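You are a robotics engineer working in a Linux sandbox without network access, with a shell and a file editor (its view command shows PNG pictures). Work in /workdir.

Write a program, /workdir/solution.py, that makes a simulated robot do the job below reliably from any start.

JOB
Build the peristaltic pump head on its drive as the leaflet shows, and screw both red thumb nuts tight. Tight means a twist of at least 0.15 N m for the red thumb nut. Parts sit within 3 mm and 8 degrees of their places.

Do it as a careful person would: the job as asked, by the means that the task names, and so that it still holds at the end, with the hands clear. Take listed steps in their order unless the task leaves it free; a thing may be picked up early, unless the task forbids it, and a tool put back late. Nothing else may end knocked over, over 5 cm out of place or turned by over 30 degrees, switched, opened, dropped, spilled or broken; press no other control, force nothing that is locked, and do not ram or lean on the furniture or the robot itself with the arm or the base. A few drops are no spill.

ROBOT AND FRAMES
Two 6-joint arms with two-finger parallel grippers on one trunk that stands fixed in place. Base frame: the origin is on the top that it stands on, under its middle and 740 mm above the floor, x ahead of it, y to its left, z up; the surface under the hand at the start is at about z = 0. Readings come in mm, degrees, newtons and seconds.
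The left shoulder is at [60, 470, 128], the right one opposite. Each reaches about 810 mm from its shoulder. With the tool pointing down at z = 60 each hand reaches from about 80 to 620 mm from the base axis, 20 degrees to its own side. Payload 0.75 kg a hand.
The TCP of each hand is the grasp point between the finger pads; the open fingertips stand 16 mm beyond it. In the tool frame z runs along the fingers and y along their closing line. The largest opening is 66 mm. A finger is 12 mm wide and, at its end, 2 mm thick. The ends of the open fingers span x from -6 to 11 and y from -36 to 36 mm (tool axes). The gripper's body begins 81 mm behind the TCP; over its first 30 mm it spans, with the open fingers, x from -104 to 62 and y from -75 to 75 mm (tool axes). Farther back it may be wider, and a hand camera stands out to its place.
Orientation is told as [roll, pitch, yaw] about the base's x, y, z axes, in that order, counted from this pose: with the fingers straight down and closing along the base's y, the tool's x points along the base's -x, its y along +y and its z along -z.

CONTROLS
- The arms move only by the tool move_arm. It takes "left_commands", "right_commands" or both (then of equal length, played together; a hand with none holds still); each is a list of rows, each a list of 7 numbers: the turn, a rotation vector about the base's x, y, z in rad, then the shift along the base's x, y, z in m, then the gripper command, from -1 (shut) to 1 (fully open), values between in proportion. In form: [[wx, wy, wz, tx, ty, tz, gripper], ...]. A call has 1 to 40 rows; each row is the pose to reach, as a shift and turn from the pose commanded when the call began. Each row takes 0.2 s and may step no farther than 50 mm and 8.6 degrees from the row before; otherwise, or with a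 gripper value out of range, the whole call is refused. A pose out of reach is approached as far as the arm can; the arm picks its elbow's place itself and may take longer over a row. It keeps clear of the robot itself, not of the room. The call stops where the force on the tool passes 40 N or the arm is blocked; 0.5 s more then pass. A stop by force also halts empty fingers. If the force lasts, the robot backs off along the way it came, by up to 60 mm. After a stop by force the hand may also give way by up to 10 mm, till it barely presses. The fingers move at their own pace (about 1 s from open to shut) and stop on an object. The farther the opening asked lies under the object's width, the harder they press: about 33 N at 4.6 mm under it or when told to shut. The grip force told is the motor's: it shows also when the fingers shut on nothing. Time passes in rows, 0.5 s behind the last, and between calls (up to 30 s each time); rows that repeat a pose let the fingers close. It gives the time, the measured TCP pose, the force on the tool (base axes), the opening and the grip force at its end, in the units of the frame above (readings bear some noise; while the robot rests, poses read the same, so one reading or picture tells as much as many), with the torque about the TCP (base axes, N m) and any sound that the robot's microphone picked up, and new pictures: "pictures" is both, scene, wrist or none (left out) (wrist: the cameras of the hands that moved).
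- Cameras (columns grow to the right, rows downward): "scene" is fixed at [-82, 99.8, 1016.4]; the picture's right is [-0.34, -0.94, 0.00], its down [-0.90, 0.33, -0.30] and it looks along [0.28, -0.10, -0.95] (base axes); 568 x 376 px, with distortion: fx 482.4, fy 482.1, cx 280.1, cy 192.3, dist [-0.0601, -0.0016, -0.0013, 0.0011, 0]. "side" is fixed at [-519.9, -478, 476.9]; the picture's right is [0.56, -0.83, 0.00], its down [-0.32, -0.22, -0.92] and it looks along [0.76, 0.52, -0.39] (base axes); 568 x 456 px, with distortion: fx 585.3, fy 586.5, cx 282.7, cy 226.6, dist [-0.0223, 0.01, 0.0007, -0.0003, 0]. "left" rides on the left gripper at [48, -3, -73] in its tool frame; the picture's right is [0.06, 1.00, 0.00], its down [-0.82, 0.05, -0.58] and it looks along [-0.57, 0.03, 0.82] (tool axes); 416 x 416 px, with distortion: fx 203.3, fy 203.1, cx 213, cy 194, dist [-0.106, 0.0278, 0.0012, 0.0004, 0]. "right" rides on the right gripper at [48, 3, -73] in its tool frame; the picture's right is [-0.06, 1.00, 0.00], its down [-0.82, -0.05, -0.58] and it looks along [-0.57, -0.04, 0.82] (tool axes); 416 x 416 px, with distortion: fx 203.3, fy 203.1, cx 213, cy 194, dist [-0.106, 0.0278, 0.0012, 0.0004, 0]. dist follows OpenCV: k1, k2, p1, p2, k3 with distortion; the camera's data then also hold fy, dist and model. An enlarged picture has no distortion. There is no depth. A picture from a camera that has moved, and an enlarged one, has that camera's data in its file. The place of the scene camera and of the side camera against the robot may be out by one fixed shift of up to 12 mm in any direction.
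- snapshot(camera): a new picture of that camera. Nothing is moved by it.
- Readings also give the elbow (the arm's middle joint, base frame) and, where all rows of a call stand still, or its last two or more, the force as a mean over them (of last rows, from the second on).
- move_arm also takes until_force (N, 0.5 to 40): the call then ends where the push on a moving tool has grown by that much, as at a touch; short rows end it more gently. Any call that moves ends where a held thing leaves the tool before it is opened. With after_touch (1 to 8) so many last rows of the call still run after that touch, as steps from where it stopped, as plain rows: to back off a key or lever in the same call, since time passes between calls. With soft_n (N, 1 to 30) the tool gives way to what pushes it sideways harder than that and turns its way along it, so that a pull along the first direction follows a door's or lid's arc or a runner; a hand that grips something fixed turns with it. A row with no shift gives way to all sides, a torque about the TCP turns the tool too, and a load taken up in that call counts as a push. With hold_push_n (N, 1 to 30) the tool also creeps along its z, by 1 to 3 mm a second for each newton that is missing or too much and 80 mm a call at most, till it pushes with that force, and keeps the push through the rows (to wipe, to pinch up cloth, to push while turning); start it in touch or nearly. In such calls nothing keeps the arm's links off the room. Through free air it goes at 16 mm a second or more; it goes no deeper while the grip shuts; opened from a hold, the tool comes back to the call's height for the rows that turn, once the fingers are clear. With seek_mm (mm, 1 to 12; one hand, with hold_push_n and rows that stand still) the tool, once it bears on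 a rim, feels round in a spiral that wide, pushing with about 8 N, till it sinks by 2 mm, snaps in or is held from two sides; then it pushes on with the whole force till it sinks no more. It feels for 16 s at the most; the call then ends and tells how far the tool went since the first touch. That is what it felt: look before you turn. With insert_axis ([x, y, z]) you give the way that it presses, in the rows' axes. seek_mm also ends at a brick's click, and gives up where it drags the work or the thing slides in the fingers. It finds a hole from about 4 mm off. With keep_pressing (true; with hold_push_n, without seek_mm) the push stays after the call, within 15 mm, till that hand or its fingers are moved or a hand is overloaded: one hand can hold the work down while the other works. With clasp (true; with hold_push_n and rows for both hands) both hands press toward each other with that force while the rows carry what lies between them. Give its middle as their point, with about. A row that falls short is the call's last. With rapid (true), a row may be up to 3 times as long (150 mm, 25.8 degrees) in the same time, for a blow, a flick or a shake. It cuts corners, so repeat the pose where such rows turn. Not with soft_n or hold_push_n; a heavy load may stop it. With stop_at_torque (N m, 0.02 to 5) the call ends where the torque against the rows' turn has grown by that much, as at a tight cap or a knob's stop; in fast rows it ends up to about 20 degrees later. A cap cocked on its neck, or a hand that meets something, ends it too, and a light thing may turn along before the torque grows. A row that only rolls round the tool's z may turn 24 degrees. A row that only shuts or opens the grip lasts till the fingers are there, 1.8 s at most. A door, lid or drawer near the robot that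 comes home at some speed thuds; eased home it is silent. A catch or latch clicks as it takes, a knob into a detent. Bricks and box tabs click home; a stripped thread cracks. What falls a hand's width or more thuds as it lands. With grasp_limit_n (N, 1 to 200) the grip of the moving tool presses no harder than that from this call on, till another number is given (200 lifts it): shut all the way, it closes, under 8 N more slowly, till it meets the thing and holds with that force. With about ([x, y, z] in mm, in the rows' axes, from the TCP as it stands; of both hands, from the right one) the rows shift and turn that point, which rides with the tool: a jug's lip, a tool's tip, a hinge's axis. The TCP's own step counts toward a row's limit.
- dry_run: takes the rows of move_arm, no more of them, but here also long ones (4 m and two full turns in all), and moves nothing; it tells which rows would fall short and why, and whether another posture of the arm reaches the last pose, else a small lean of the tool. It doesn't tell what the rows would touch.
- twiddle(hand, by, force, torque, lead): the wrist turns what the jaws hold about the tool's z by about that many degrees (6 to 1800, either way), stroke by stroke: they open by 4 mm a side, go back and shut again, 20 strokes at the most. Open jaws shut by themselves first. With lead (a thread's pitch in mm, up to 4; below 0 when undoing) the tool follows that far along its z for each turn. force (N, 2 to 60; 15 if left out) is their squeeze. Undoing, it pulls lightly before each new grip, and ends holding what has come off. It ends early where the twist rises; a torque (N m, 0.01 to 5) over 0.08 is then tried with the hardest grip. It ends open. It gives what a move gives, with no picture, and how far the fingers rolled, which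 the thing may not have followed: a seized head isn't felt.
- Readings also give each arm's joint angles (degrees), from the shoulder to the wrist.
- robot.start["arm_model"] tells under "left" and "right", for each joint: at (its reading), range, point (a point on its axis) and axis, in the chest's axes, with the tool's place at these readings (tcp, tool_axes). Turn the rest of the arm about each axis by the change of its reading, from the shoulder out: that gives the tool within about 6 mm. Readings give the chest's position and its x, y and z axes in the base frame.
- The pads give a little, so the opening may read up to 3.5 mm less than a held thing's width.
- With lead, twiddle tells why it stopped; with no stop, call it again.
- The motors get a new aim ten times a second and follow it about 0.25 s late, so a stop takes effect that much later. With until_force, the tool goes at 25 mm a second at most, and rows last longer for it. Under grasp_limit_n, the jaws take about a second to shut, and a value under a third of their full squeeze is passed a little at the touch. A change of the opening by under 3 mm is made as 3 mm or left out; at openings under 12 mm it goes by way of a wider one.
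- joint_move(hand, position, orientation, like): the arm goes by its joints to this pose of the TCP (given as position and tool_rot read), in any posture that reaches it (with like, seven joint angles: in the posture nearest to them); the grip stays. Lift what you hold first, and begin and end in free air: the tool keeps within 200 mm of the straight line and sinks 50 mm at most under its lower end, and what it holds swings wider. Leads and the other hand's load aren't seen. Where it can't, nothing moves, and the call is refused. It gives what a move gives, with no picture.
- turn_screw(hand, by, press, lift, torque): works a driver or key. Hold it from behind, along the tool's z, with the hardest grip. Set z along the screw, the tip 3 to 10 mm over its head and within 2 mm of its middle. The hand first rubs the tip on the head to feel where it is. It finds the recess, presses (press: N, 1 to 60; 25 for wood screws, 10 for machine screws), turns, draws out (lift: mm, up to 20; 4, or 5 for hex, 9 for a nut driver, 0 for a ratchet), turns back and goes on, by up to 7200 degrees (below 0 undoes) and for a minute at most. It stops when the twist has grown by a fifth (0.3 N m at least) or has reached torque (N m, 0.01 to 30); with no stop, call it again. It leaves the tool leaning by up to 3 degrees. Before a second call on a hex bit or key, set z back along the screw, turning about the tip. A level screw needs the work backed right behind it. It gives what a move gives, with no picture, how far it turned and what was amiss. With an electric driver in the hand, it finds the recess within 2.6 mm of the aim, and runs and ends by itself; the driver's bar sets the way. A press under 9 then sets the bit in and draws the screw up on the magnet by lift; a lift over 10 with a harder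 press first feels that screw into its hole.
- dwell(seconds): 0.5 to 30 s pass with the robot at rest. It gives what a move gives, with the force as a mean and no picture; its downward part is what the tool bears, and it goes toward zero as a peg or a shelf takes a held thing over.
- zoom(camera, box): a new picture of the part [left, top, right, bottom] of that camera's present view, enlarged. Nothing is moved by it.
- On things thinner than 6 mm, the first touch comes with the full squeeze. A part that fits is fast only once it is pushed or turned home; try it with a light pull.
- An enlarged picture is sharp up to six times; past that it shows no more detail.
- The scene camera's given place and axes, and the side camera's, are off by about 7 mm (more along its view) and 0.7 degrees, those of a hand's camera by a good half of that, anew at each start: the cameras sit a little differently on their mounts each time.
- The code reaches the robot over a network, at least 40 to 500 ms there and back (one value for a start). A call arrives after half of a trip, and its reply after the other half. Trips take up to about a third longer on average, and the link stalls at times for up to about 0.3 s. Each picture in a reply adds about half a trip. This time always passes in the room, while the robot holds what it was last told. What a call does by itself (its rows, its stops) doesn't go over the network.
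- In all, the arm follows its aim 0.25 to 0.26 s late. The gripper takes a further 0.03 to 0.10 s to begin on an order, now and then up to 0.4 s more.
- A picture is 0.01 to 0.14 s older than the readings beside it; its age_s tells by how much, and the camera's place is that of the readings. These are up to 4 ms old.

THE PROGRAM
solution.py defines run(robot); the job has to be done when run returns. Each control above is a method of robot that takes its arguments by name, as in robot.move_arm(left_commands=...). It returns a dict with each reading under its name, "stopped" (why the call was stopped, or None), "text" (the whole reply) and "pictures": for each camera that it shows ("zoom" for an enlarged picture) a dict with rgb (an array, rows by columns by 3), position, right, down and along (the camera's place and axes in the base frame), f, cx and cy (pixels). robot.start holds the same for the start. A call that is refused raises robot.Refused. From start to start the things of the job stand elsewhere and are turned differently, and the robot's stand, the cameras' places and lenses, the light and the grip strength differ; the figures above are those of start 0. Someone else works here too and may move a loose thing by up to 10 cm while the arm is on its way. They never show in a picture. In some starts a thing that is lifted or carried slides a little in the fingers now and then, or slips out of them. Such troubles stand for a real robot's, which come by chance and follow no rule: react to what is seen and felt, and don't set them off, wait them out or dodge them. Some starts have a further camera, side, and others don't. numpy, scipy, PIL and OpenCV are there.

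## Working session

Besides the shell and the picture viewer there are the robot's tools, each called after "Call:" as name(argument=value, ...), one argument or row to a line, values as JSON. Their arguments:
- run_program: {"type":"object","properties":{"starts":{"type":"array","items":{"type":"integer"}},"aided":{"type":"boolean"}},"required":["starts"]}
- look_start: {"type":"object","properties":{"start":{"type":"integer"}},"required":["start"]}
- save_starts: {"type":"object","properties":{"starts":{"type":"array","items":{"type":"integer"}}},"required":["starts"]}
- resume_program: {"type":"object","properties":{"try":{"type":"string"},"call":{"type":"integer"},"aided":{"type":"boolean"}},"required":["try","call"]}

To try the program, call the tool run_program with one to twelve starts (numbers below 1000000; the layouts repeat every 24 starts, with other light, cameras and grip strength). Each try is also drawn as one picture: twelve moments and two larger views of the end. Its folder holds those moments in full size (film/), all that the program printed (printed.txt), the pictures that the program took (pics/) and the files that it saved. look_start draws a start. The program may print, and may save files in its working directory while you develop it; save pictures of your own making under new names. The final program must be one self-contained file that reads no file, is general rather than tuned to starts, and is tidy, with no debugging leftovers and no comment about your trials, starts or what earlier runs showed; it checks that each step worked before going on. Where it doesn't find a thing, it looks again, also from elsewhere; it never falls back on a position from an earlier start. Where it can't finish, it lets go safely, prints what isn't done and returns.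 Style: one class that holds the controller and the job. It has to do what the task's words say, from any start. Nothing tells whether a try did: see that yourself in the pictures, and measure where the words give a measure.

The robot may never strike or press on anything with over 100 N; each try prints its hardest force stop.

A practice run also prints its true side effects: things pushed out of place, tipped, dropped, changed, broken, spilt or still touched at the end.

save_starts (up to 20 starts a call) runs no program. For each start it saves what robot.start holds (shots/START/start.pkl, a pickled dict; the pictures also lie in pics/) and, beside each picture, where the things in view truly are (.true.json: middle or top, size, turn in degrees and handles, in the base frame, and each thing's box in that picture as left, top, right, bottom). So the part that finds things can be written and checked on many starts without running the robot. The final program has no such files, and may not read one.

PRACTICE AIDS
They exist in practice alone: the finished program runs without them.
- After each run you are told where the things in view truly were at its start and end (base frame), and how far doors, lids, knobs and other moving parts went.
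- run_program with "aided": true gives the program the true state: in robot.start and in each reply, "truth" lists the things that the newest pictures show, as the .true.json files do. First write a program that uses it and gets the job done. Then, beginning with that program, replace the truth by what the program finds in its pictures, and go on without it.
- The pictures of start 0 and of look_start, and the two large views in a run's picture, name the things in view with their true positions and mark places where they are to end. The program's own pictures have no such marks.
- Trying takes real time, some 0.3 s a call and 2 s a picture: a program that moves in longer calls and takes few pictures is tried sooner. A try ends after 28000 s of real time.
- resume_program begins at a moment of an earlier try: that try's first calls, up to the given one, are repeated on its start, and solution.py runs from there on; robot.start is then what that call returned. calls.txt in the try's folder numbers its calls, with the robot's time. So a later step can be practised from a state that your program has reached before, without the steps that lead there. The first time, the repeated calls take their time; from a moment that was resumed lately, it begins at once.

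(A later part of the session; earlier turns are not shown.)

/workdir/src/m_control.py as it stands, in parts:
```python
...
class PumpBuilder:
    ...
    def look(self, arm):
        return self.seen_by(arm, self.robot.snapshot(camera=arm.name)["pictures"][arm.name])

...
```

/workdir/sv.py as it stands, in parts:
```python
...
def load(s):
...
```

View /workdir/runs/014_start1/film.png

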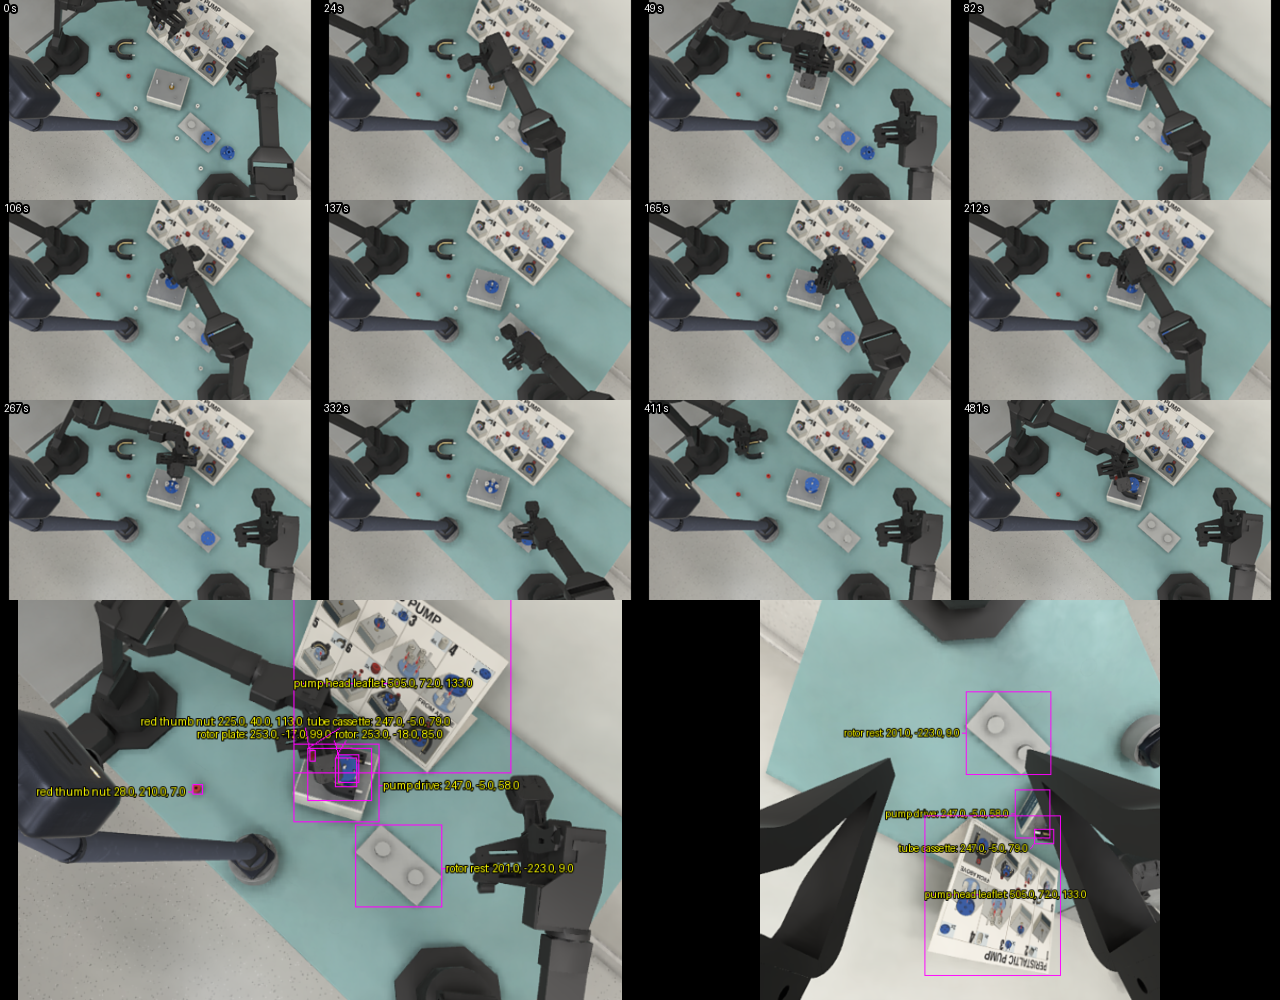

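```bash
cd /workdir; grep -n "CHECKPOINT\|cpu" runs/014_start1/trace.txt; awk '/CHECKPOINT 23/,/CHECKPOINT [0-9]*$/' runs/014_start1/trace.txt | head -1; sed -n '/>fit_part rotor/,/>fit_part roller/p' runs/014_start1/trace.txt | cut -c1-170 | sed 's/ err .*//' | head -120
```

```text
78: 23  CHECKPOINT 23
180: 69  CHECKPOINT 69
251: 98  CHECKPOINT 98
339:136  CHECKPOINT 136
420:167  CHECKPOINT 167
492:193  CHECKPOINT 193
578:231  CHECKPOINT 231
735:294  CHECKPOINT 294
778:311    CHECKPOINT 311
818:311 cpu 51
 23  CHECKPOINT 23
 23  >fit_part rotor
 23   >fetch rotor [[252.  -19.   69.2]]
 23    >find rotor
 23    <find rotor[ 213.6 -366.6   -3.2]
 23    >take R rotor[ 213.6 -366.6   -3.2] grip(21.0, 7, 0)/135
 23     >travel R [ 212.4 -364.8   70.8] 33.0
 23      >park L
 23       >travel L [200. 360. 300.] 66.0
 24        mv 16 went [-45.2 361.6 123.3] off [-0.3 -2.  12.1  2.  -0.8 -0.3] F [ 2.  -2.8  2.6] w 66.0 
 25      mv 20 went [  15.    -3.2 -237.8] off [-0.4 -0.1  0.4  0.4  1.   0. ] F [-0.2  0.5  4.2] w 33.0 
 25     >examine R rotor[ 213.6 -366.6   -3.2]
 26      fit rotor* 0.83/433 at [ 212.4 -366.     0. ] yaw -34.6 tilt 0.4 d [-1.2  0.6  3.2  0.3 -0.2 -0.1]
 26     <examine True
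 26     >review R [ 212.4 -366.1   16. ] rotor[ 212.4 -366.     0. ]
 27      fit rest 1.00/94 at [ 201.  -224.7    2.3] yaw -90.3 tilt 0.2 d [ 1.  -0.7  2.3  0.2 -0.  -0.3]
 27      fit plate 0.99/275 at [ 200.1 -266.6   17.4] yaw -0.7 tilt 1.7 d [-0.5  1.9  2.2 -0.   0.1 -0.7]
 27      >take_stock [.]
 27     >may_go R [4]
 28     <may_go True
 28     >settle R [ 211.9 -364.4   53. ] 1.0
 29      mv 3 went [ -0.2   0.4 -17.6] off [-0.1 -0.1  0.6  0.2 -0.2  0.2] F [ 1.1 -1.   2.7] w 33.0 
 29     >press_on R [ 211.9 -364.2   29. ] 14
 30      mv 7 went [ -0.   -0.4 -24.7] off [-0.2 -0.6 -0.1  0.2 -0.2  0.2] F [0.5 0.4 3.2] w 33.0 14 
 30     <press_on -0.1
 30     >settle R [ 211.9 -364.2   29. ] 1.5
 31     mv 1 went [-0.6 -0.5 -1.3] off [-0.6 -0.5 -1.3 -0.2  0.3  0. ] F [-2.3 -2.   4.6] w 19.8 
 32     mv 4 went [ 0.5  1.6 30.6] off [-0.3  0.5 -0.8 -0.6  0.4 -0.3] F [ 0.  -0.2 -5.2] w 19.8 
 32     >check_load R
 33      fit rotor 0.94/318 at [ 1.8 -0.  27.3] yaw 60.5 tilt 179.9 d [ 0.3 -0.1 -1.7  0.3 -0.1  0.2]
 33   >mount R drive[252. -19.   0.] [[ 0.   0.  69.2]]
 33    >travel R [253.7 -19.6 157. ]
 34     mv 26 went [ 44.2 344.2  95. ] off [ 2.1 -0.  -3.7 -1.9  0.1  0.1] F [1.4 2.6 2.2] w 19.8 
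 34    >line_up R drive[252. -19.   0.] [ 0.   0.  69.2] 50.5
 34     >check_load R
 35      fit rotor 0.94/315 at [ 1.3 -0.1 27.5] yaw -31.3 tilt 179.5 d [-0.4 -0.1  0.2  0.3 -0.3  4.3]
 35     >check_base R drive[252. -19.   0.]
 36      fit drive 0.79/245 at [251.8 -19.5   0.6] yaw 25.4 tilt 0.1 d [-0.3 -0.5  0.6  0.  -0.1 -0. ]
 36     >settle R [253.1 -20.  147.8] 0.6 [[ 1.3 -0.1 27.5]]
 37      mv 1 went [ -3.2   0.3 -14.3] off [-0.5  0.7 -8.9 -1.1  0.4 -0.2] F [ 4.3 10.   1.1] w 19.8 
 38      mv 2 went [ 1.  -0.3  9.1] off [0.5 0.4 0.2 0.2 0.2 0.4] F [4.3 9.6 0.6] w 19.8 
 39      mv 1 went [-0.  -2.1  0.2] off [ 0.5 -1.7  0.4 -0.3  0.1 -0. ] F [3.7 9.  0.8] w 19.8 
 40      mv 1 went [ 0.2  1.1 -0. ] off [ 0.7 -0.6  0.4  0.  -0.  -0. ] F [2.8 7.  1.2] w 19.8 
 41      mv 1 went [-0.6  1.4 -0.6] off [ 0.1  0.8 -0.2  0.3 -0.1  0.1] F [3.6 6.4 1. ] w 19.8 
 42      mv 1 went [-0.1 -0.2  0.1] off [ 0.   0.6 -0.1  0.2 -0.   0.1] F [-0.4 -1.  -2.4] w 19.8 
 42     >check_load R
 43      fit rotor 0.93/309 at [ 1.3 -0.1 27.4] yaw -34.0 tilt 179.5 d [ 0. -0. -0.  0. -0.  0.]
 43     >check_base R drive[251.8 -19.5   0.6]
 44      fit drive 0.81/259 at [251.5 -19.9  -0.3] yaw 25.4 tilt 0.2 d [-0.3 -0.4 -0.9 -0.2  0.2 -0. ]
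 44     >settle R [253.2 -20.  146.9] 0.6 [[ 1.3 -0.1 27.4]]
 45      mv 1 went [-0.8 -0.8  1.3] off [-0.9 -0.   2.1 -0.  -0.1 -0. ] F [-3.2 -4.7 -0.9] w 19.8 
 46      mv 1 went [ 0.1 -0.3 -2. ] off [-0.8 -0.4  0.1  0.2  0.1 -0.1] F [-0.2  2.1  2.6] w 19.8 
 47      mv 1 went [ 0.5 -0.5 -0.2] off [-0.3 -0.8 -0.1 -0.   0.1 -0.1] F [-2.4 -5.6 -1.9] w 19.8 
 48      mv 1 went [ 0.8 -0.2 -0.6] off [ 0.5 -1.  -0.7 -0.2 -0.1 -0. ] F [-3.8 -7.7 -2.3] w 19.8 
 49      mv 1 went [-1.3  1.5  0.8] off [-0.8  0.5  0.1 -0.3  0.   0.2] F [-3.3 -7.6 -2.5] w 19.8 
 50      mv 1 went [ 0.1  0.2 -0.1] off [-0.7  0.5  0.   0.  -0.1 -0. ] F [-0.8 -0.8 -0.2] w 19.8 
 50    <line_up [253.2 -20.   96.4]
 50    >insert R [253.2 -20.   96.4]
 50     >settle R [253.2 -20.  145.9] 0.7 [[ 1.3 -0.1 27.4]]
 51      mv 1 went [ 1.3  0.3 -0.2] off [ 0.6  0.8  0.8  0.2 -0.1 -0.1] F [-2.2 -3.8 -1.5] w 19.8 
 52      mv 1 went [-0.8 -1.9 -3.2] off [-0.3 -1.  -2.4 -0.2  0.2 -0.1] F [1.7 3.4 2.5] w 19.8 
 53      mv 1 went [ 0.2 -0.   1.8] off [-0.  -1.  -0.5 -0.4  0.2  0.3] F [-1.9 -3.1 -3.8] w 19.8 
 54      mv 1 went [0.9 1.6 2.4] off [ 0.8  0.5  1.8  0.  -0.1 -0.2] F [-0.5  0.2 -2.6] w 19.8 
 55      mv 1 went [-1.3  0.9  0.3] off [-0.5  1.4  2.   0.5  0.2  0.1] F [3.3 6.8 1. ] w 19.8 
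 56      mv 1 went [ 0.1 -1.1 -4.2] off [-0.4  0.3 -2.1  0.2  0.   0.1] F [3.1 7.2 0.3] w 19.8 
 56     >press_on R [253.2 -20.  136.9] 18
 57      mv 2 went [ 1.2 -2.5 -8.5] off [ 0.8 -2.1 -1.6 -0.3 -0.2 -0.2] F [0.6 3.4 2.2] w 19.8 18 
 57     <press_on -1.6
 57     >press_on R [253.2 -20.  122.4] 18
 58      mv 4 went [ -0.9   0.1 -14.7] off [-0.1 -1.9 -1.8 -0.1 -0.1 -0. ] F [0.8 0.8 1.6] w 19.8 18 
 58     <press_on -1.8
 58     >settle R [253.2 -20.  122.4] 0.7 [[ 1.3 -0.1 27.4]]
 59      mv 1 went [-0.3  0.4 -2.1] off [-0.3 -1.4 -3.8 -0.7  0.1  0.1] F [-2.7 -7.8 -1.4] w 19.8 
 60      mv 1 went [-0.4  0.4  0.2] off [-0.8 -1.1 -3.6 -0.4  0.2 -0.2] F [ 0.8  2.6 -1.9] w 19.8 
 61      mv 1 went [0.4 1.8 3.1] off [-0.4  0.7 -0.5  0.   0.2 -0.2] F [-0.8 -0.7 -3.4] w 19.8 
 62      mv 1 went [-0.  -0.4  0.7] off [-0.4  0.2  0.1  0.1  0.2  0.1] F [ 1.1  1.3 -2.5] w 19.8 
 62     >press_on R [253.2 -20.  113.4] 18
 63      mv 3 went [ 0.6 -0.7 -8.9] off [ 0.2 -0.4  0.2 -0.1 -0.1  0.2] F [-1.  -1.6  1.8] w 19.8 18 
 63     <press_on 0.2
 63     >press_on R [253.2 -20.   95.4] 18
 64      mv 5 went [ -0.1   0.  -16.8] off [ 0.1 -0.4  1.4  0.2 -0.4  0.1] F [1.1 1.7 9.9] w 19.8 18 
 65      mv 1 went [0.2 0.2 0. ] off [ 0.3 -0.2  1.4 -0.1  0.   0.1] F [-2.8 -8.2  0.8] w 19.8 18 
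 66      mv 1 went [ 0.1  0.3 -0. ] off [ 0.4  0.1  1.4 -0.   0.   0.1] F [ 2.   1.5 14. ] w 19.8 18 
 66     <press_on 1.4
 66    <insert True
 66    >let_go R
 67     mv 1 went [ 0.1  0.1 -0.1] off [ 0.1  0.1 -0.1  0.1 -0.  -0. ] F [2.  3.5 1.4] w 32.7 
 68     mv 5 went [-0.9  1.3 42.3] off [-0.9  1.3 -2.7 -0.   0.2  0.1] F [-0.7  0.2 -2.9] w 32.7 
 68    >seated R rotor[252.1 -19.6  69.4] [251.7 -19.7  68.9]
 69     fit rotor 0.87/437 at [251.7 -19.3  69.4] yaw -154.5 tilt 0.1 d [-0.1  0.4  0.5  0.1 -0.1  0.1]
 69     fit rotor 0.87/438 at [251.6 -19.3  69.4] yaw -154.5 tilt 0.1 d [-0.1  0.4 -4.5  0.1 -0.1  0.1]
 69     fit rotor 0.87/435 at [251.6 -19.3  69.4] yaw -154.5 tilt 0.1 d [-0.1  0.4 -9.5  0.1 -0.1  0.1]
 69     fit rotor 0.29/145 at [251.5 -19.2  75.9] yaw -154.6 tilt 0.3 d [-0.2  0.4 -8.1 -0.   0.1  0.1]
 69     fit rotor 0.15/73 at [251.9 -19.4  87.9] yaw -154.2 tilt 0.9 d [ 0.2  0.2 -1.1  0.  -1.1  0.4]
 69     fit rotor 0.12/57 at [252.8 -19.9  91.1] yaw -153.4 tilt 0.1 d [ 1.1 -0.2 -2.9  0.3 -0.2  1.2]
 69     fit rotor 0.09/41 at [252.5 -20.4  96.2] yaw -155.9 tilt 1.4 d [ 0.8 -0.8 -2.7 -0.5  1.1 -1.3]
 69     fit rotor 0.11/50 at [253.  -21.1 102.2] yaw -154.1 tilt 0.7 d [ 1.3 -1.5 -1.7 -0.5 -0.4  0.5]
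 69     fit rotor 0.11/45 at [251.8 -20.1 107.6] yaw -155.2 tilt 1.1 d [ 0.1 -0.4 -1.3 -0.8  0.5 -0.5]
 69     fit rotor 0.11/41 at [252.1 -19.3 113.1] yaw -155.3 tilt 0.6 d [ 0.4  0.3 -0.8  0.7  0.  -0.6]
 69     fit rotor 0.10/32 at [251.  -19.5 120.7] yaw -154.6 tilt 1.2 d [-0.7  0.2  1.8 -0.9 -0.7  0.1]
 69    <seated True
 69   <mount [ 0.   0.  69.2]
 69  CHECKPOINT 69
 69  >fit_part roller
```

```bash
cd /workdir && cat > tr.sh <<'E'
#!/bin/bash
# tr.sh RUN FROM TO : trace lines of calls FROM..TO, compact
awk -v a=$2 -v b=$3 '$1>=a && $1<=b' runs/$1/trace.txt | sed 's/ err \[.*//; s/  */ /g; s/\[ /[/g; s/ \]/]/g' | grep -v "^ *[0-9]* *<\(press_on\|may_go\|examine\|find\)\|>find\|>take_stock\|>check_load\|>check_base\|>may_go" | cut -c1-${4:-150}
E
chmod +x tr.sh; ./tr.sh 014_start1 231 311 | grep -v "fit cassette 0\.[0-3]"
```

```text
231 fit plate 0.90/246 at [251.6 -18.8 95.2] yaw -65.4 tilt 0.2 d [-0.2 0.2 0.4 -0.2 0.6 0.1]
231 fit plate 0.90/246 at [251.6 -18.8 95.2] yaw -65.4 tilt 0.2 d [-0.2 0.2 -4.6 -0.2 0.6 0.1]
231 fit plate 0.46/126 at [251.8 -18.9 97.6] yaw -64.7 tilt 2.4 d [-0.1 0.2 -7.1 -1.2 -1.7 0.7]
231 fit plate 0.32/87 at [251.5 -18.7 104.7] yaw -65.0 tilt 1.8 d [-0.4 0.3 -5.1 -0.5 -1.3 0.4]
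231 fit plate 0.12/35 at [251.4 -19.1 112.8] yaw -66.6 tilt 1.3 d [-0.5 -0. -1.9 0. -0.9 -1.1]
231 fit plate 0.06/17 at [253.4 -20.1 118.7] yaw -66.4 tilt 1.1 d [1.5 -1. -1.1 -0. -0.6 -0.9]
231 <seated True
231 <mount [0. 0. 25.7]
231 CHECKPOINT 231
231 >fit_part cassette
231 >fetch cassette [[251.7 -19.5 65.8]]
231 >take L cassette[264. 284. 0.] grip(24.0, 9, 0)/270
231 >travel L [224.2 328.2 68.] 38.0
231 >park R
231 >travel R [200. -360. 300.] 66.0
232 mv 14 went [-53. -340.8 163.] off [0.6 0.7 11.3 0.7 1.6 0.] F [3.1 3.7 3.7] w 66.0 
233 mv 11 went [21.5 -31.9 -253.7] off [-1.9 0.6 -4.2 0.9 0.8 -0.3] F [0.2 0. 2.9] w 37.6 
233 >examine L cassette[264. 284. 0.]
234 fit cassette* 0.47/95 at [264.2 287. -0.9] yaw 42.6 tilt 2.1 d [0.2 3. -0.9 1.5 -1.5 0.6]
234 >review L [255.3 293.7 13.] cassette[264. 284. 0.]
235 >fetch cassette [[251.7 -19.5 65.8]]
235 >take L cassette[260. 284. 0.] grip(24.0, 9, 0)/270
235 >travel L [225. 332.1 68.] 38.0
236 mv 1 went [3.5 3. 2.8] off [0.7 -0.3 -1.4 -0.2 0.2 0.1] F [4.6 -3.8 -0.6] w 37.6 
236 >examine L cassette[260. 284. 0.]
237 fit cassette* 0.83/169 at [261.5 284.9 -1.4] yaw 39.9 tilt 0.3 d [1.5 0.9 -1.4 0.2 -0.2 3.9]
237 >review L [253. 294.9 11.6] cassette[261.5 284.9 -1.4]
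239 >settle L [223.1 330.4 45.7] 1.0
240 mv 3 went [-2.2 -1.2 -19.2] off [0.4 0.3 1.8 -0. -0.1 -0.2] F [-0.6 -0.2 3.6] w 37.6 
240 >press_on L [223.2 330.5 21.7] 14
241 mv 7 went [-1.9 -0.2 -25.6] off [-1.5 -0. 0.2 0.2 -0.2 -0.1] F [0.5 0.4 3.1] w 37.6 14 
241 >settle L [223.2 330.5 21.7] 1.5
242 mv 1 went [2.1 -0.4 -0.9] off [0.6 -0.4 -0.9 0. -0.1 0.1] F [-3.1 3. 1.4] w 37.6 
243 mv 1 went [0.7 -0.6 0.6] off [0.7 -0.6 0.6 -0.2 -0.2 0.] F [-1.7 2. 1.1] w 23.4 
244 mv 4 went [-1.1 1.2 28.4] off [0.2 0.2 -1.8 -0. 0.1 -0.2] F [-1.1 -1.1 -5.7] w 23.4 
245 fit cassette 1.00/58 at [-58.4 -0.3 22.3] yaw 134.3 tilt 179.8 d [0.3 -0.1 -0.1 -0.3 0. 0.3]
245 >mount L drive[251.5 -19.5 -0.2] [[0. 0. 66.]]
245 >travel L [226.6 33.3 138.4]
246 >lose L
246 >fetch cassette [[251.7 -19.5 65.8]]
246 >face [225.4 290.4 0.] 240
246 >go_over L [176.7 343.4 0.] 240.0 -47.4
246 >travel L [176.7 343.4 240.] 66.0
247 mv 3 went [-48.2 53.4 50.4] off [0.6 0.4 0.2 0.1 0.1 0.1] F [1.7 -0.3 -1.7] w 65.7 
247 <face L
248 >take L cassette[224. 332. 0.] grip(24.0, 9, 15)/270
248 >travel L [186.7 359.1 65.6] 38.0
249 mv 9 went [6.9 15.3 -173.8] off [-2.5 -0. 0.8 -0.1 0.1 -0.1] F [-0.3 -0.5 3.6] w 37.6 
249 >examine L cassette[224. 332. 0.]
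250 fit cassette* 0.41/74 at [225.3 332.7 -0.8] yaw 58.6 tilt 0.5 d [1.3 0.7 -0.8 0.4 -0.3 4.6]
250 >review L [213.4 339.7 13.] cassette[224. 332. 0.]
251 >fetch cassette [[251.7 -19.5 65.8]]
251 >take L cassette[220. 328. 0.] grip(24.0, 9, 15)/270
251 >travel L [185.7 358.9 65.6] 38.0
252 mv 2 went [3.4 0.2 -0.7] off [1.8 0.4 0. 0. 0.1 -0.1] F [-3.5 3.6 -0.3] w 37.6 
252 >examine L cassette[220. 328. 0.]
253 fit cassette* 0.76/135 at [221.6 327.6 -0.8] yaw 52.8 tilt 0.2 d [1.6 -0.4 -0.8 0. 0.2 4.8]
253 >review L [211.3 335.5 12.2] cassette[221.6 327.6 -0.8]
255 >settle L [180.7 358.8 44.6] 1.0
256 mv 3 went [-8.5 -0.2 -21.2] off [-1.6 0.3 -0.2 -0. -0.2 0.1] F [0.1 -0.4 2.8] w 37.6 
257 mv 1 went [1.8 -0.5 0.1] off [0.2 -0.3 -0.2 0.1 0. 0.] F [-4.1 2.4 0.1] w 37.6 
257 >press_on L [175.7 362.6 21.4] 14
258 mv 6 went [-6.5 4.8 -23.2] off [-1.3 0.8 -0.2 0.1 0.2 -0.2] F [-1.1 0.6 1.3] w 37.6 14 
258 >settle L [175.7 362.6 21.4] 1.5
259 mv 1 went [3.1 -1.7 0.7] off [1.8 -0.9 0.6 -0. -0. 0.1] F [-3. 1.2 0.5] w 37.6 
260 mv 1 went [0.1 -0.2 0.1] off [1.9 -1. 0.7 -0.1 -0.2 0.1] F [2.1 -1.8 1.] w 37.6 
261 mv 1 went [-1.9 1.3 -1.] off [-0.1 0.2 -0.3 0. -0. 0.1] F [4.3 -2.1 -0.4] w 37.6 
262 mv 1 went [-0.2 -0. -0.1] off [-0.2 -0. -0.1 -0.1 0.1 -0.2] F [3.8 -2.1 2.5] w 23.4 
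263 mv 4 went [0.1 0.1 29.3] off [-0.1 0.3 -1.1 0.3 0.1 -0.2] F [0.9 1. -6.4] w 23.4 
264 fit cassette 0.93/56 at [-61.9 -0.3 5.5] yaw 87.7 tilt 164.5 d [-0.3 -0.1 -0.4 -0.3 -0.3 0.1]
264 >mount L drive[251.5 -19.5 -0.2] [[0. 0. 66.]]
264 >travel L [226.9 33.1 138.2]
265 mv 22 went [51.7 -330.9 75.5] off [0.4 -1.1 -12.3 0.9 0.4 0.1] F [3.6 -11.6 1.5] w 23.4 
265 >line_up L drive[251.5 -19.5 -0.2] [0. 0. 66.] 40.5
266 fit cassette 0.62/44 at [-61.9 -0.3 5.7] yaw 87.7 tilt 164.7 d [-0. -0. 0.2 0.1 0.1 -0.8]
266 fit cassette* 0.69/48 at [-63.5 -0.2 2.8] yaw 87.6 tilt 160.0 d [-1.6 0. -2.7 0.1 -4.6 -1.3]
267 fit drive 0.63/139 at [249.9 -18.7 -0.1] yaw 25.4 tilt 0.3 d [-1.5 0.8 0.1 0.2 0. -0.]
267 >settle L [226.5 34.7 131.] 0.6 .
268 mv 1 went [0. 3.7 6.] off [0.8 0.9 0.8 -0.3 0. -0.] F [-3.9 10.9 -4.5] w 23.4 
269 mv 1 went [0.4 -2.4 -1.8] off [1.2 -1.5 -0.8 0.1 -0.2 -0.1] F [-4.1 11.2 -4.2] w 23.4 
270 mv 1 went [-1.3 1.3 0.9] off [-0.1 -0.1 -0.2 0.1 -0.1 0.3] F [0.1 1.8 -1.8] w 23.4 
271 fit cassette 0.50/35 at [-60.7 -0.2 1.7] yaw 88.6 tilt 161.6 d [2.8 0. -1.1 0.1 1.6 0.5]
271 fit cassette* 0.54/38 at [-60.5 -0.2 1.1] yaw 88.4 tilt 161.2 d [3. 0. -1.7 0.1 1.2 0.6]
272 fit drive 0.67/145 at [249.9 -18.8 -0.5] yaw 25.5 tilt 0.3 d [-0. -0.1 -0.4 0. -0.1 0.1]
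272 >settle L [226.4 32.6 126.8] 0.6 .
273 mv 1 went [0.5 -2.2 -3.5] off [0.3 -0. -0.2 0.1 -0.1 0.2] F [2.5 -7.2 -1.] w 23.4 
274 mv 1 went [-0.3 -0.1 0.1] off [0.1 -0.2 0.1 0.2 -0. 0.2] F [3.4 -7.2 -0.4] w 23.4 
275 fit cassette 0.63/39 at [-60.5 -0.3 1.] yaw 88.5 tilt 161.1 d [0. -0. -0.1 -0.1 -0.1 0.6]
275 fit cassette* 0.88/53 at [-61.9 -0.3 5.7] yaw 88.3 tilt 164.7 d [-1.4 -0. 4.7 -0.1 3.5 0.6]
276 fit drive 0.80/144 at [250.2 -18.4 -0.4] yaw 25.4 tilt 0.3 d [0.3 0.4 0.1 0. -0. -0.]
276 >settle L [225.6 34. 128.2] 0.6 .
277 mv 1 went [-1. 1.3 -3.] off [-0. -0.4 -3.7 0.2 0.1 -0.2] F [3.9 -12. 1.2] w 23.4 
278 mv 1 went [1.2 -0.5 3.8] off [1.2 -0.8 0.2 -0. -0.3 0.1] F [0.9 -1. -4.9] w 23.4 
279 mv 1 went [-1.4 1. 2.2] off [-0.2 0.2 2.2 -0.3 -0.2 0.1] F [3.2 -8. -1.1] w 23.4 
280 mv 1 went [-0.7 0.5 -2.] off [-0.9 0.6 0.4 0.1 0.1 0.] F [-0.3 0.7 -0.9] w 23.4 
281 mv 1 went [1.5 -2.2 1.4] off [0.7 -1.6 1.9 -0.5 -0.3 0.] F [-0.3 -2.3 0.8] w 23.4 
282 mv 1 went [-1.3 2.9 -3.] off [-0.6 1.4 -1.2 0.2 0. 0.1] F [1.7 -1.5 0.4] w 23.4 
282 <line_up [225.6 34. 87.7]
282 >insert L [225.6 34. 87.7]
282 >settle L [225.6 34. 127.2] 0.7 .
283 mv 1 went [0.3 -0.3 0.4] off [-0.3 1. 0.4 0.3 0.1 0.1] F [-2.7 8. -2.7] w 23.4 
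284 mv 1 went [0.5 -0.5 0.7] off [0.2 0.6 1. 0.1 -0.1 -0.1] F [-3.2 9.8 -3.2] w 23.4 
284 >press_on L [225.6 34. 118.2] 18
285 mv 3 went [-0.3 -0.5 -9.4] off [-0.1 0.1 0.5 -0.2 0. -0.1] F [-0.4 -1.2 1.4] w 23.4 18 
285 >press_on L [225.6 34. 104.7] 18
286 mv 4 went [-0.3 0.5 -16.] off [-0.4 0.6 -2. -0.1 -0. -0.] F [0.8 -2.7 1.8] w 23.4 18 
286 >settle L [225.6 34. 104.7] 0.7 .
287 mv 1 went [0.2 0. -0.5] off [-0.2 0.5 -2.3 0.1 0. -0.] F [-2.3 5.6 -1.] w 23.4 
288 mv 1 went [0.3 -0. 0.4] off [0.1 0.5 -1.8 0.3 0.1 0.1] F [-3.3 7.3 -2.7] w 23.4 
289 mv 1 went [0.3 -0.2 2.8] off [0.4 0.4 0.8 0.2 -0.1 -0.] F [0.4 -0.3 -1.2] w 23.4 
289 >press_on L [225.6 34. 95.7] 18
290 mv 3 went [-1. -0.2 -10.] off [-0.6 0.2 -0.3 -0.2 -0. -0.1] F [1. -2.6 1.6] w 23.4 18 
290 >press_on L [225.6 34. 86.7] 18
291 mv 3 went [-0.1 0.4 -7.8] off [-0.7 0.6 0.9 -0.2 -0. -0.1] F [2.3 -7.1 12.2] w 23.4 18 
291 <insert True
291 >let_go L
292 mv 1 went [1. 0.8 -4.2] off [1. 0.8 -4.2 0.6 -0.1 0.] F [-1.3 3.2 0.4] w 38.3 
293 mv 5 went [-0.1 0.3 38.7] off [-0.1 0.3 -6.3 0.8 0.5 0.1] F [0.8 -0.3 -3.1] w 38.3 
293 >seated L cassette[249.6 -18.1 65.7] [250.4 -18.6 65.6]
294 fit cassette 0.83/162 at [250.2 -18.3 65.7] yaw 25.2 tilt 0.2 d [-0.2 0.3 0.1 -0.4 -0.2 -0.2]
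294 fit cassette 0.64/131 at [250.5 -18.1 66.7] yaw 25.0 tilt 1.5 d [0.1 0.5 -3.8 1.2 -0.9 -0.4]
294 <seated True
294 <mount [0. 0. 66.]
294 CHECKPOINT 294
294 >fit_part nut
294 >fetch nut [[250.6 -18.8 115.3] [223. 39.1 102.1]]
294 >take L nut[180.6 175.3 -4.9] grip(20.4, 6, 0)/270
294 >travel L [180.5 173.8 59.6] 32.4
295 mv 14 went [-45.4 140.2 -53.] off [-0.1 2. 9.5 -0.7 0.6 0.2] F [-0.6 -1.4 3.7] w 32.3 
295 >examine L nut[180.6 175.3 -4.9]
296 fit nut* 0.84/84 at [177.1 172.8 -3.2] yaw 0.0 tilt 0.6 d [-3.5 -2.5 1.7 0.6 -0.1 0.]
296 >review L [177.1 172.7 3.8] nut[177.1 172.8 -3.2]
298 >settle L [177. 171.9 40.3] 1.0
299 mv 4 went [-4. -3.5 -29.5] off [-0.6 0.5 -0.7 0.1 0.1 -0.1] F [1.1 -0.3 3.] w 32.3 
299 >press_on L [177. 172.1 16.3] 14
300 mv 6 went [0.6 0.2 -22.8] off [0.1 0.4 0.5 0. -0.2 -0.2] F [0.6 -1.8 2.7] w 32.3 14 
300 >settle L [177. 172.1 16.3] 1.5
301 mv 1 went [-3.1 0.3 -0.6] off [-3.1 0.3 -0.6 0. 0.2 -0.1] F [-4.4 0.5 12.5] w 18.5 
302 mv 4 went [5. -0.3 27.3] off [2. 0.4 -2.7 0.3 -0.2 0.1] F [0. -0.1 -5.3] w 18.5 
303 fit nut 0.93/56 at [-1. 0. 19.2] yaw -57.5 tilt 179.6 d [-1.1 0.1 -0.8 0.1 0.1 -0.]
303 >mount L drive[250.2 -18.4 -0.4] [[0. 0. 115.7] [0. 64. 102.2]]
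303 >travel L [223.6 39.9 135.3]
304 mv 15 went [45.1 -133.4 87.4] off [0.5 -0.9 -4.4 -0. 1.1 0.3] F [0.4 -0.8 2.8] w 18.5 
304 >line_up L drive[250.2 -18.4 -0.4] [0. 64. 102.2] 4.0
305 fit nut 0.90/54 at [-0.3 0.1 20.8] yaw 57.8 tilt 178.8 d [0.8 0. 1.6 -0. 1.1 0.]
306 fit drive 0.87/111 at [251. -18.7 -0.4] yaw 25.2 tilt 0.3 d [0.8 -0.4 0. 0.1 -0.3 -0.2]
306 >settle L [223.7 39.2 126.9] 0.6 [[-0.3 0.1 20.8]]
307 mv 1 went [0.4 0.3 -3.3] off [0.7 0.4 0.6 0.2 -0.1 -0.2] F [1.6 -2.6 2.4] w 18.5 
308 mv 1 went [-1. -1.4 -1.7] off [-0.2 -1.1 -1. 0. 0.1 -0.2] F [2.5 -8.1 1.] w 18.5 
309 mv 1 went [-0.1 1.2 -0.9] off [-0.4 0.1 -1.9 0.1 0.1 0.1] F [2.9 -9.6 1.] w 18.5 
310 fit nut 0.97/58 at [-0.5 0.1 21.2] yaw 59.3 tilt 178.8 d [-0.2 0. 0.4 -0. -0. 0.]
311 fit drive 0.80/98 at [251.3 -18.5 -0.6] yaw 25.2 tilt 0.5 d [0.3 0.2 -0.2 0.1 -0.3 -0.]
311 >settle L [223.5 39.4 127.] 0.6 [[-0.5 0.1 21.2]]
311 <line_up [223.5 39.4 123.]
311 CHECKPOINT 311
311 >screw_on L [223.5 39.4 123.] [0. 64. 102.2]
311 Traceback (most recent call last):
311 cpu 51
```

```bash
cd /workdir && grep -n "CHECKPOINT\|cpu" runs/014_start6/trace.txt | awk '{printf "%s ", $NF}'; echo; grep -n ">fit_part cassette" runs/014_start6/trace.txt; cat > fitpics.py <<'E'
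import sys, pickle, numpy as np, cv2
# fitpics.py RUN OUT n1 n2 ... : pictures of the fits made after these calls (n or n:index)
run, out = sys.argv[1:3]
log = pickle.load(open('runs/%s/log.pkl' % run, 'rb'))
ims = []
for a in sys.argv[3:]:
    n, _, i = a.partition(':')
    fs = [e for e in log if e['call'] == 'note' and e['tag'] == 'fit' and e['n'] == int(n)]
    if fs and i != 'r':
        e = fs[int(i or 0)]
        im = cv2.resize(np.ascontiguousarray(e['rgb'][:, :, ::-1]), (480, 480), interpolation=cv2.INTER_CUBIC); k = 480 / e['rgb'].shape[0]
        for p, g in zip(e['px'], e['good']): cv2.circle(im, tuple(np.round((p + .5) * k - .5).astype(int).tolist()), 1, (0, 255, 0) if g else (0, 0, 255), -1)
        cv2.putText(im, '%s %s %.2f' % (a, e['kind'], e['share']), (4, 16), 0, .55, (0, 255, 255), 2)
    else:
        e = [e for e in log if e.get('n') == int(n) and 'r' in e][0]
        im = cv2.resize(np.ascontiguousarray(list(e['r']['pictures'].values())[0]['rgb'][:, :, ::-1]).astype(np.uint8), (480, 480), interpolation=cv2.INTER_CUBIC)
        cv2.putText(im, a, (4, 16), 0, .55, (0, 255, 255), 2)
    ims.append(im)
c = min(3, len(ims)); ims += [np.zeros_like(ims[0])] * (-len(ims) % c)
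cv2.imwrite(out, np.vstack([np.hstack(ims[i:i + c]) for i in range(0, len(ims), c)]))
E
python3 fitpics.py 014_start1 /tmp/a.png 234 237 245 266 267 305
```

```text
23 90 119 149 180 211 242 85 
632:242  >fit_part cassette
```

View /tmp/a.png

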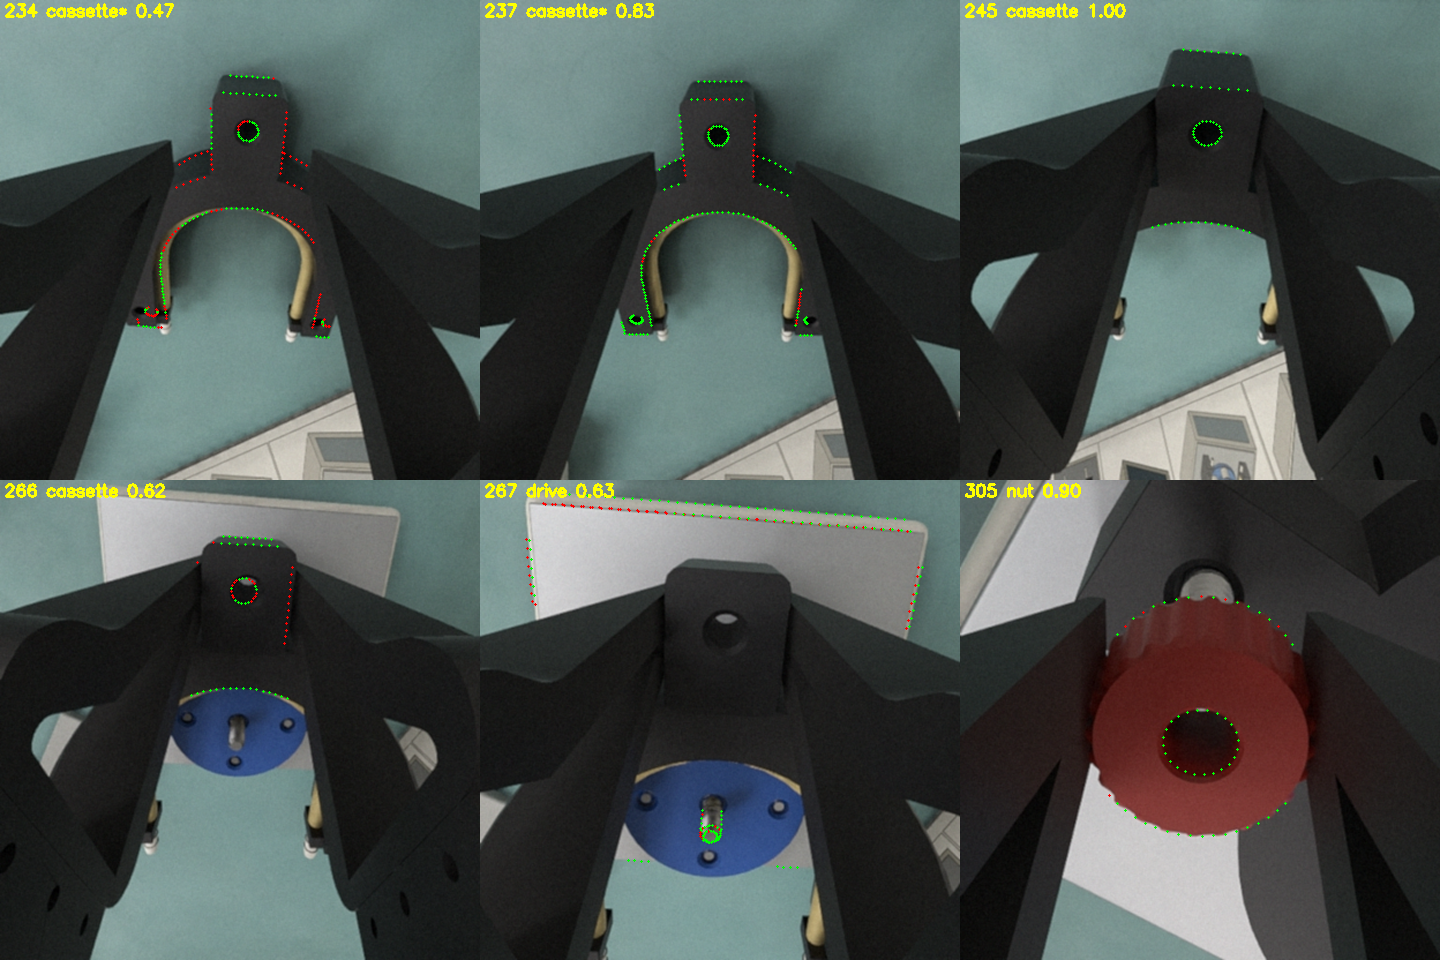

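```bash
cd /workdir && ./tr.sh 014_start6 242 272 | grep -v "fit plate 0\.[0-4]"; ./tr.sh 014_start6 23 90 | grep -v "fit rotor 0\.[0-4]" | grep -v " mv " | head -70
```

```text
242 fit plate 0.86/189 at [270.4 101.9 93.3] yaw 175.4 tilt 0.2 d [0.6 0.9 -0. -0.1 -0.1 -0.2]
242 fit plate 0.86/190 at [270.4 101.9 93.3] yaw 175.4 tilt 0.2 d [0.6 0.9 -5. -0. -0.1 -0.2]
242 fit plate 0.84/184 at [270.4 101.9 93.3] yaw 175.4 tilt 0.3 d [0.6 0.9 -10. -0.2 0.1 -0.2]
242 <seated True
242 <mount [0. 0. 25.7]
242 CHECKPOINT 242
242 >fit_part cassette
242 >fetch cassette [[269.7 101.7 64.6]]
242 >stages cassette[152. 304. 0.] [[269.7 101.7 64.6]]
242 <stages [60]
242 >take L cassette[152. 304. 0.] grip(24.0, 9, 30)/270
242 >travel L [119.8 314.5 59.8] 38.0
242 >park R
242 >travel R [200. -360. 300.] 66.0
243 mv 33 went [-65.5 -454.4 176.] off [-0.1 2.9 17.8 -2.6 1.4 -0.7] F [4.4 2.9 3.1] w 66.1 
244 mv 23 went [-81.6 -40.2 -253.6] off [-1.3 3.2 -1.6 0.6 0.5 -0.] F [1.1 -0.7 3.6] w 37.6 
244 >examine L cassette[152. 304. 0.]
245 fit cassette* 0.84/122 at [150.8 302.6 0.7] yaw 72.5 tilt 0.4 d [-1.2 -1.4 0.7 -0.1 0.4 0.5]
245 >review L [138.5 306.5 13.7] cassette[150.8 302.6 0.7]
247 >settle L [108.8 315.9 42.5] 1.0
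248 mv 3 went [-8.9 -2.5 -15.2] off [0.7 -0.7 0.4 -0.1 0.1 -0.1] F [0.8 0. 3.6] w 37.6 
249 mv 1 went [-1.8 1.2 -1.2] off [-1.1 0.5 -0.7 -0.1 0.1 0.2] F [2.9 -2.1 0.9] w 37.6 
250 mv 1 went [-0.2 0.1 -0.1] off [-1.2 0.6 -0.8 0.3 0. 0.1] F [-0.2 1.7 -3.2] w 37.6 
251 mv 1 went [1.9 -0.8 0.6] off [0.7 -0.2 -0.2 -0.2 -0. 0.] F [-0.2 -1.3 -5.7] w 37.6 
251 >press_on L [97.2 319.5 21.8] 14
252 mv 7 went [-9.7 2.8 -15.7] off [2.6 -1. 4.7 -0.1 0.1 0.4] F [-0.5 0. 1.4] w 37.6 14 w 8 (left hand): the force on the tool changed by as much
253 mv 4 went [19.5 -5.6 33.4] off [0.3 0.1 -0.7 0.2 0.2 0.] F [-0.4 -0.5 -4.7] w 37.6 
253 >fetch cassette [[269.7 101.7 64.6]]
253 >stages cassette[150.8 302.6 0.7] [[269.7 101.7 64.6]]
253 <stages [60]
253 >take L cassette[150.8 302.6 0.7] grip(24.0, 9, -30)/90
253 >travel L [114.9 314.1 63.2] 38.0
255 mv 47 went [-6.2 2.7 2.6] off [-1.8 1.5 -0.6 0.9 0.9 -0.4] F [-1.3 -0.3 2.5] w 37.6 
255 >examine L cassette[150.8 302.6 0.7]
256 fit cassette* 0.96/173 at [151.5 302.4 -0.3] yaw 72.8 tilt 0.3 d [0.6 -0.2 -0.9 -0.3 0.2 0.2]
256 >review L [139. 306.3 12.7] cassette[151.5 302.4 -0.3]
258 >settle L [105.1 317. 43.9] 1.0
259 mv 3 went [-6.9 0.2 -18.4] off [1.1 -1.2 0.3 0. 0.2 -0.2] F [0.8 -0.1 3.5] w 37.6 
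260 mv 1 went [-0.8 1.2 -0.9] off [0.2 0.1 -0.5 0.1 0.1 0.] F [4. -4.1 -1.5] w 37.6 
260 >press_on L [93.6 320.5 23.1] 14
261 mv 6 went [-12.2 4. -18.9] off [-0.4 0.5 1.3 0. -0.2 0.2] F [0.6 -0.8 2.4] w 37.6 14 
262 mv 1 went [0.9 -1.7 -0.6] off [0.5 -1.2 0.7 -0.2 -0. 0.1] F [-1.5 2.4 3.7] w 37.6 14 
262 >settle L [93.6 320.5 23.1] 1.5
263 mv 1 went [-0.1 -0.4 -0.2] off [-0.1 -0.4 -0.2 -0.1 0.1 0.1] F [-2.1 4.2 4.8] w 23.2 
264 mv 3 went [0.2 0. 27.5] off [0.7 -1.5 -2.1 -0.2 0.1 -0.2] F [0.4 -0.5 -6.1] w 23.2 
265 fit cassette 0.92/104 at [67.1 0.2 -11.5] yaw -90.8 tilt 150.0 d [3.2 0.2 -2.4 -0. 0.1 -0.1]
265 >mount L drive[269.5 102.3 -1.4] [[0. 0. 66.]]
265 >travel L [274.4 165.1 139.2]
267 mv 62 went [179.6 -154.4 82.1] off [-0.6 -0.5 -6. 0.7 1.1 0.5] F [0.2 -0.2 1.5] w 23.2 
267 >line_up L drive[269.5 102.3 -1.4] [0. 0. 66.] 40.5
268 fit cassette 0.90/102 at [67.1 0.2 -11.5] yaw -91.4 tilt 150.0 d [0.1 0. 0. 0.2 0. 0.2]
269 fit drive 0.00/0 at [269.5 102.3 -1.4] yaw -4.0 tilt 0.6 d [0. 0. 0. -0. 0. -0.]
269 >mount L drive[269.5 102.3 -1.4] [[0. 0. 66.]]
269 >travel L [274.2 165.2 139.3]
270 mv 1 went [0.9 1.1 4.5] off [0.6 0.5 -1.6 0.1 0.2 -0.1] F [3.8 -5.9 -1.6] w 23.2 
270 >line_up L drive[269.5 102.3 -1.4] [0. 0. 66.] 40.5
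271 fit cassette 0.94/106 at [67.1 0.2 -11.5] yaw -91.4 tilt 150.0 d [-0. -0. 0. 0. 0. 0.]
272 fit drive 0.00/0 at [269.5 102.3 -1.4] yaw -4.0 tilt 0.6 d [0. 0. 0. -0. 0. -0.]
272 >mount L drive[269.5 102.3 -1.4] [[0. 0. 66.]]
272 >travel L [274.1 165.2 139.3]
 23 fit drive 0.78/526 at [269.9 101. 0.2] yaw -4.2 tilt 0.6 d [0.2 -1.5 0.2 -0.6 0.1 0.1]
 23 cal [270.8 102.] -4.4 [-0. 0. 0.3 0.2 -0. -0.1] [-0. 0.8 -0.3 0.1 -0.1 0.] [0.1 -0.8 0. -0.5 0.1 0.1]
 23 >map_table [4]
 23 fit mast 1.00/64 at [7.9 -4.7 0.] yaw -0.0 tilt 0.0 d [7.9 -4.7 0. -0. -0. -0.]
 23 fit mast 0.93/74 at [8.1 -2.2 0.8] yaw -0.0 tilt 0.0 d [0.2 2.5 0.7 0. -0. -0.]
 23 fit mast 1.00/60 at [5.3 -0.2 0.7] yaw -0.0 tilt 0.0 d [-2.8 2. -0.1 -0. -0. 0.]
 23 fit mast 0.92/72 at [6.6 0.1 0.9] yaw -0.0 tilt 0.0 d [1.4 0.3 0.3 -0. -0. -0.]
 23 fit rotor* 0.56/298 at [168.5 -255. 14.2] yaw -2.4 tilt 1.2 d [-0.5 0.7 14.2 1.2 -0.3 -2.4]
 23 fit plate* 0.98/287 at [168.4 -255.1 12.6] yaw -3.0 tilt 1.2 d [-0.6 0.7 0.6 1. -0.6 -3.]
 23 fit rotor* 0.79/424 at [20.2 -217.8 -6.4] yaw -5.7 tilt 0.4 d [-8.2 6. -6.4 0.4 -0.2 -5.7]
 23 fit plate* 0.73/219 at [19.1 -216.8 -10.6] yaw -5.6 tilt 0.5 d [-9.3 7. -22.6 -0.1 0.5 -5.6]
 23 fit rotor* 0.53/282 at [22. -218.9 0.2] yaw 7.0 tilt 12.7 d [-9.5 1.3 -11.9 -15.8 -10.2 4.9]
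 23 fit plate* 0.80/235 at [18.1 -215.9 -12.9] yaw -7.0 tilt 12.0 d [-13.1 9.4 -34.6 -12.6 10.6 -5.3]
 23 fit nut* 1.00/100 at [22.3 305.6 -5.7] yaw 0.0 tilt 0.6 d [-1.6 -0.2 -5.7 -0.2 0.5 0.]
 23 fit nut* 1.00/79 at [56. 164.4 -3.9] yaw 0.0 tilt 0.6 d [-1.2 0.3 -3.9 0.2 0.5 0.]
 23 fit roller* 0.90/113 at [115.9 142.8 -3.] yaw 0.0 tilt 1.6 d [-0.4 -0. -3. 0.8 1.3 0.]
 23 fit roller* 0.98/123 at [244. -94.9 -1.1] yaw 0.0 tilt 1.7 d [-0.5 0.1 -1.1 0.5 -1.6 0.]
 23 fit roller* 0.85/107 at [124.2 -15.7 1.1] yaw -0.0 tilt 0.7 d [0.4 -1.3 1.1 0.5 0.5 -0.]
 23 fit roller* 0.78/99 at [288.8 -31.6 0.5] yaw -0.0 tilt 0.7 d [-1.2 -0.9 0.5 0.4 -0.6 -0.]
 23 fit roller* 0.78/71 at [16.7 308.8 9.1] yaw -1.1 tilt 94.9 d [-1.6 5.2 1.3 -4.3 2.5 -1.]
 23 CHECKPOINT 23
 23 >fit_part rotor
 23 >fetch rotor [[270.8 102. 69.2]]
 23 >go_over L [130 280.0] 300 -90.0
 23 >travel L [130. 280. 300.] 66.0
 25 >go_over L [170 70.0] 300 -90.0
 25 >travel L [170. 70. 300.] 66.0
 27 >go_over R [130 -280.0] 300 90.0
 27 >travel R [130. -280. 300.] 66.0
 27 >park L
 27 >travel L [200. 360. 300.] 66.0
 30 fit rotor* 0.76/409 at [20.8 -217.7 -6.5] yaw -6.2 tilt 0.6 d [-8.1 6.2 -6.5 0.5 -0.3 -6.2]
 30 fit plate* 0.74/222 at [19.8 -216.8 -10.1] yaw -6.7 tilt 0.4 d [-9.1 7.1 -22.1 -0. 0.4 -6.7]
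 30 fit rotor* 0.53/288 at [22.9 -219. 1.] yaw 6.1 tilt 12.7 d [-9. 1.3 -11.1 -16.4 -10.5 3.9]
 30 fit plate* 0.76/230 at [21. -217.9 -6.8] yaw -6.5 tilt 5.2 d [-10.6 7.5 -28.6 -22.6 -3.4 -7.2]
 30 >go_over R [170 -70.0] 300 90.0
 30 >travel R [170. -70. 300.] 66.0
 32 >go_over R [240 -100.0] 240 -0.0
 32 >travel R [240. -100. 240.] 66.0
 34 >go_over R [200 -0.0] 240 45.0
 34 >travel R [201. -10. 240.] 66.0
 36 >go_over R [230 -260.0] 240 -0.0
 36 >travel R [230. -260. 240.] 66.0
 38 >go_over R [120 -180.0] 240 -170.0
 38 >travel R [120. -180. 240.] 66.0
 40 fit rotor* 0.75/404 at [18.6 -217.6 -6.5] yaw -6.8 tilt 0.8 d [-10.8 -1.3 -6.5 0.8 -0.1 -6.8]
 40 fit plate* 0.58/176 at [21.5 -216.5 -5.1] yaw -12.9 tilt 1.9 d [-7.9 -0.2 -17.1 -0.8 1.8 -12.9]
 40 fit roller* 0.30/38 at [-64.4 -273.8 0.6] yaw 0.0 tilt 0.2 d [-2.2 4.8 0.6 0.2 0.1 0.]
 40 fit roller* 0.62/63 at [-60.9 -284.8 8.8] yaw 10.1 tilt 87.0 d [2.7 -15.1 1.2 -152.5 -54.9 -39.8]
 40 >stages rotor[18.6 -217.6 -6.5] [[270.8 102. 69.2]]
 40 <stages [28]
 40 >take R rotor[18.6 -217.6 -6.5] grip(21.0, 7, 0)/45
 40 >travel R [19.9 -217.4 67.5] 33.0
 41 >examine R rotor[18.6 -217.6 -6.5]
 42 fit rotor* 0.84/438 at [19.8 -223.4 -3.6] yaw -6.2 tilt 0.5 d [1.2 -5.7 2.9 0.5 0. 0.6]
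 42 >review R [19.8 -223.5 12.4] rotor[19.8 -223.4 -3.6]
 43 fit roller* 0.75/12 at [132.3 -292.4 1.1] yaw -0.0 tilt 0.1 d [2. -3.1 1.1 0.1 0.1 -0.]
 44 >settle R [21.4 -222.6 49.4] 1.0
 45 >press_on R [21.4 -222.4 25.4] 14
 46 >settle R [21.4 -222.4 25.4] 1.5
 49 fit rotor 0.94/320 at [2.1 -0. 26.8] yaw -71.1 tilt 179.9 d [0.1 -0. -0.9 0.1 0. 0.2]
 49 >mount R drive[270.8 102. 0.] [[0. 0. 69.2]]
 49 >stages rotor[19.8 -223.4 -3.6] [[270.8 102. 69.2]]
 49 <stages [28]
 49 >set_down R [28]
 49 >travel R [209.4 -26.6 71.8]
 51 fit rotor 0.88/301 at [2.1 -0. 26.8] yaw -110.3 tilt 179.8 d [0.1 -0. 0. 0.1 0. -0.]
 51 >settle R [209.5 -26.6 38.8] 2.0
 53 >press_on R [209.5 -26.6 14.8] 10
 54 >let_go R
```

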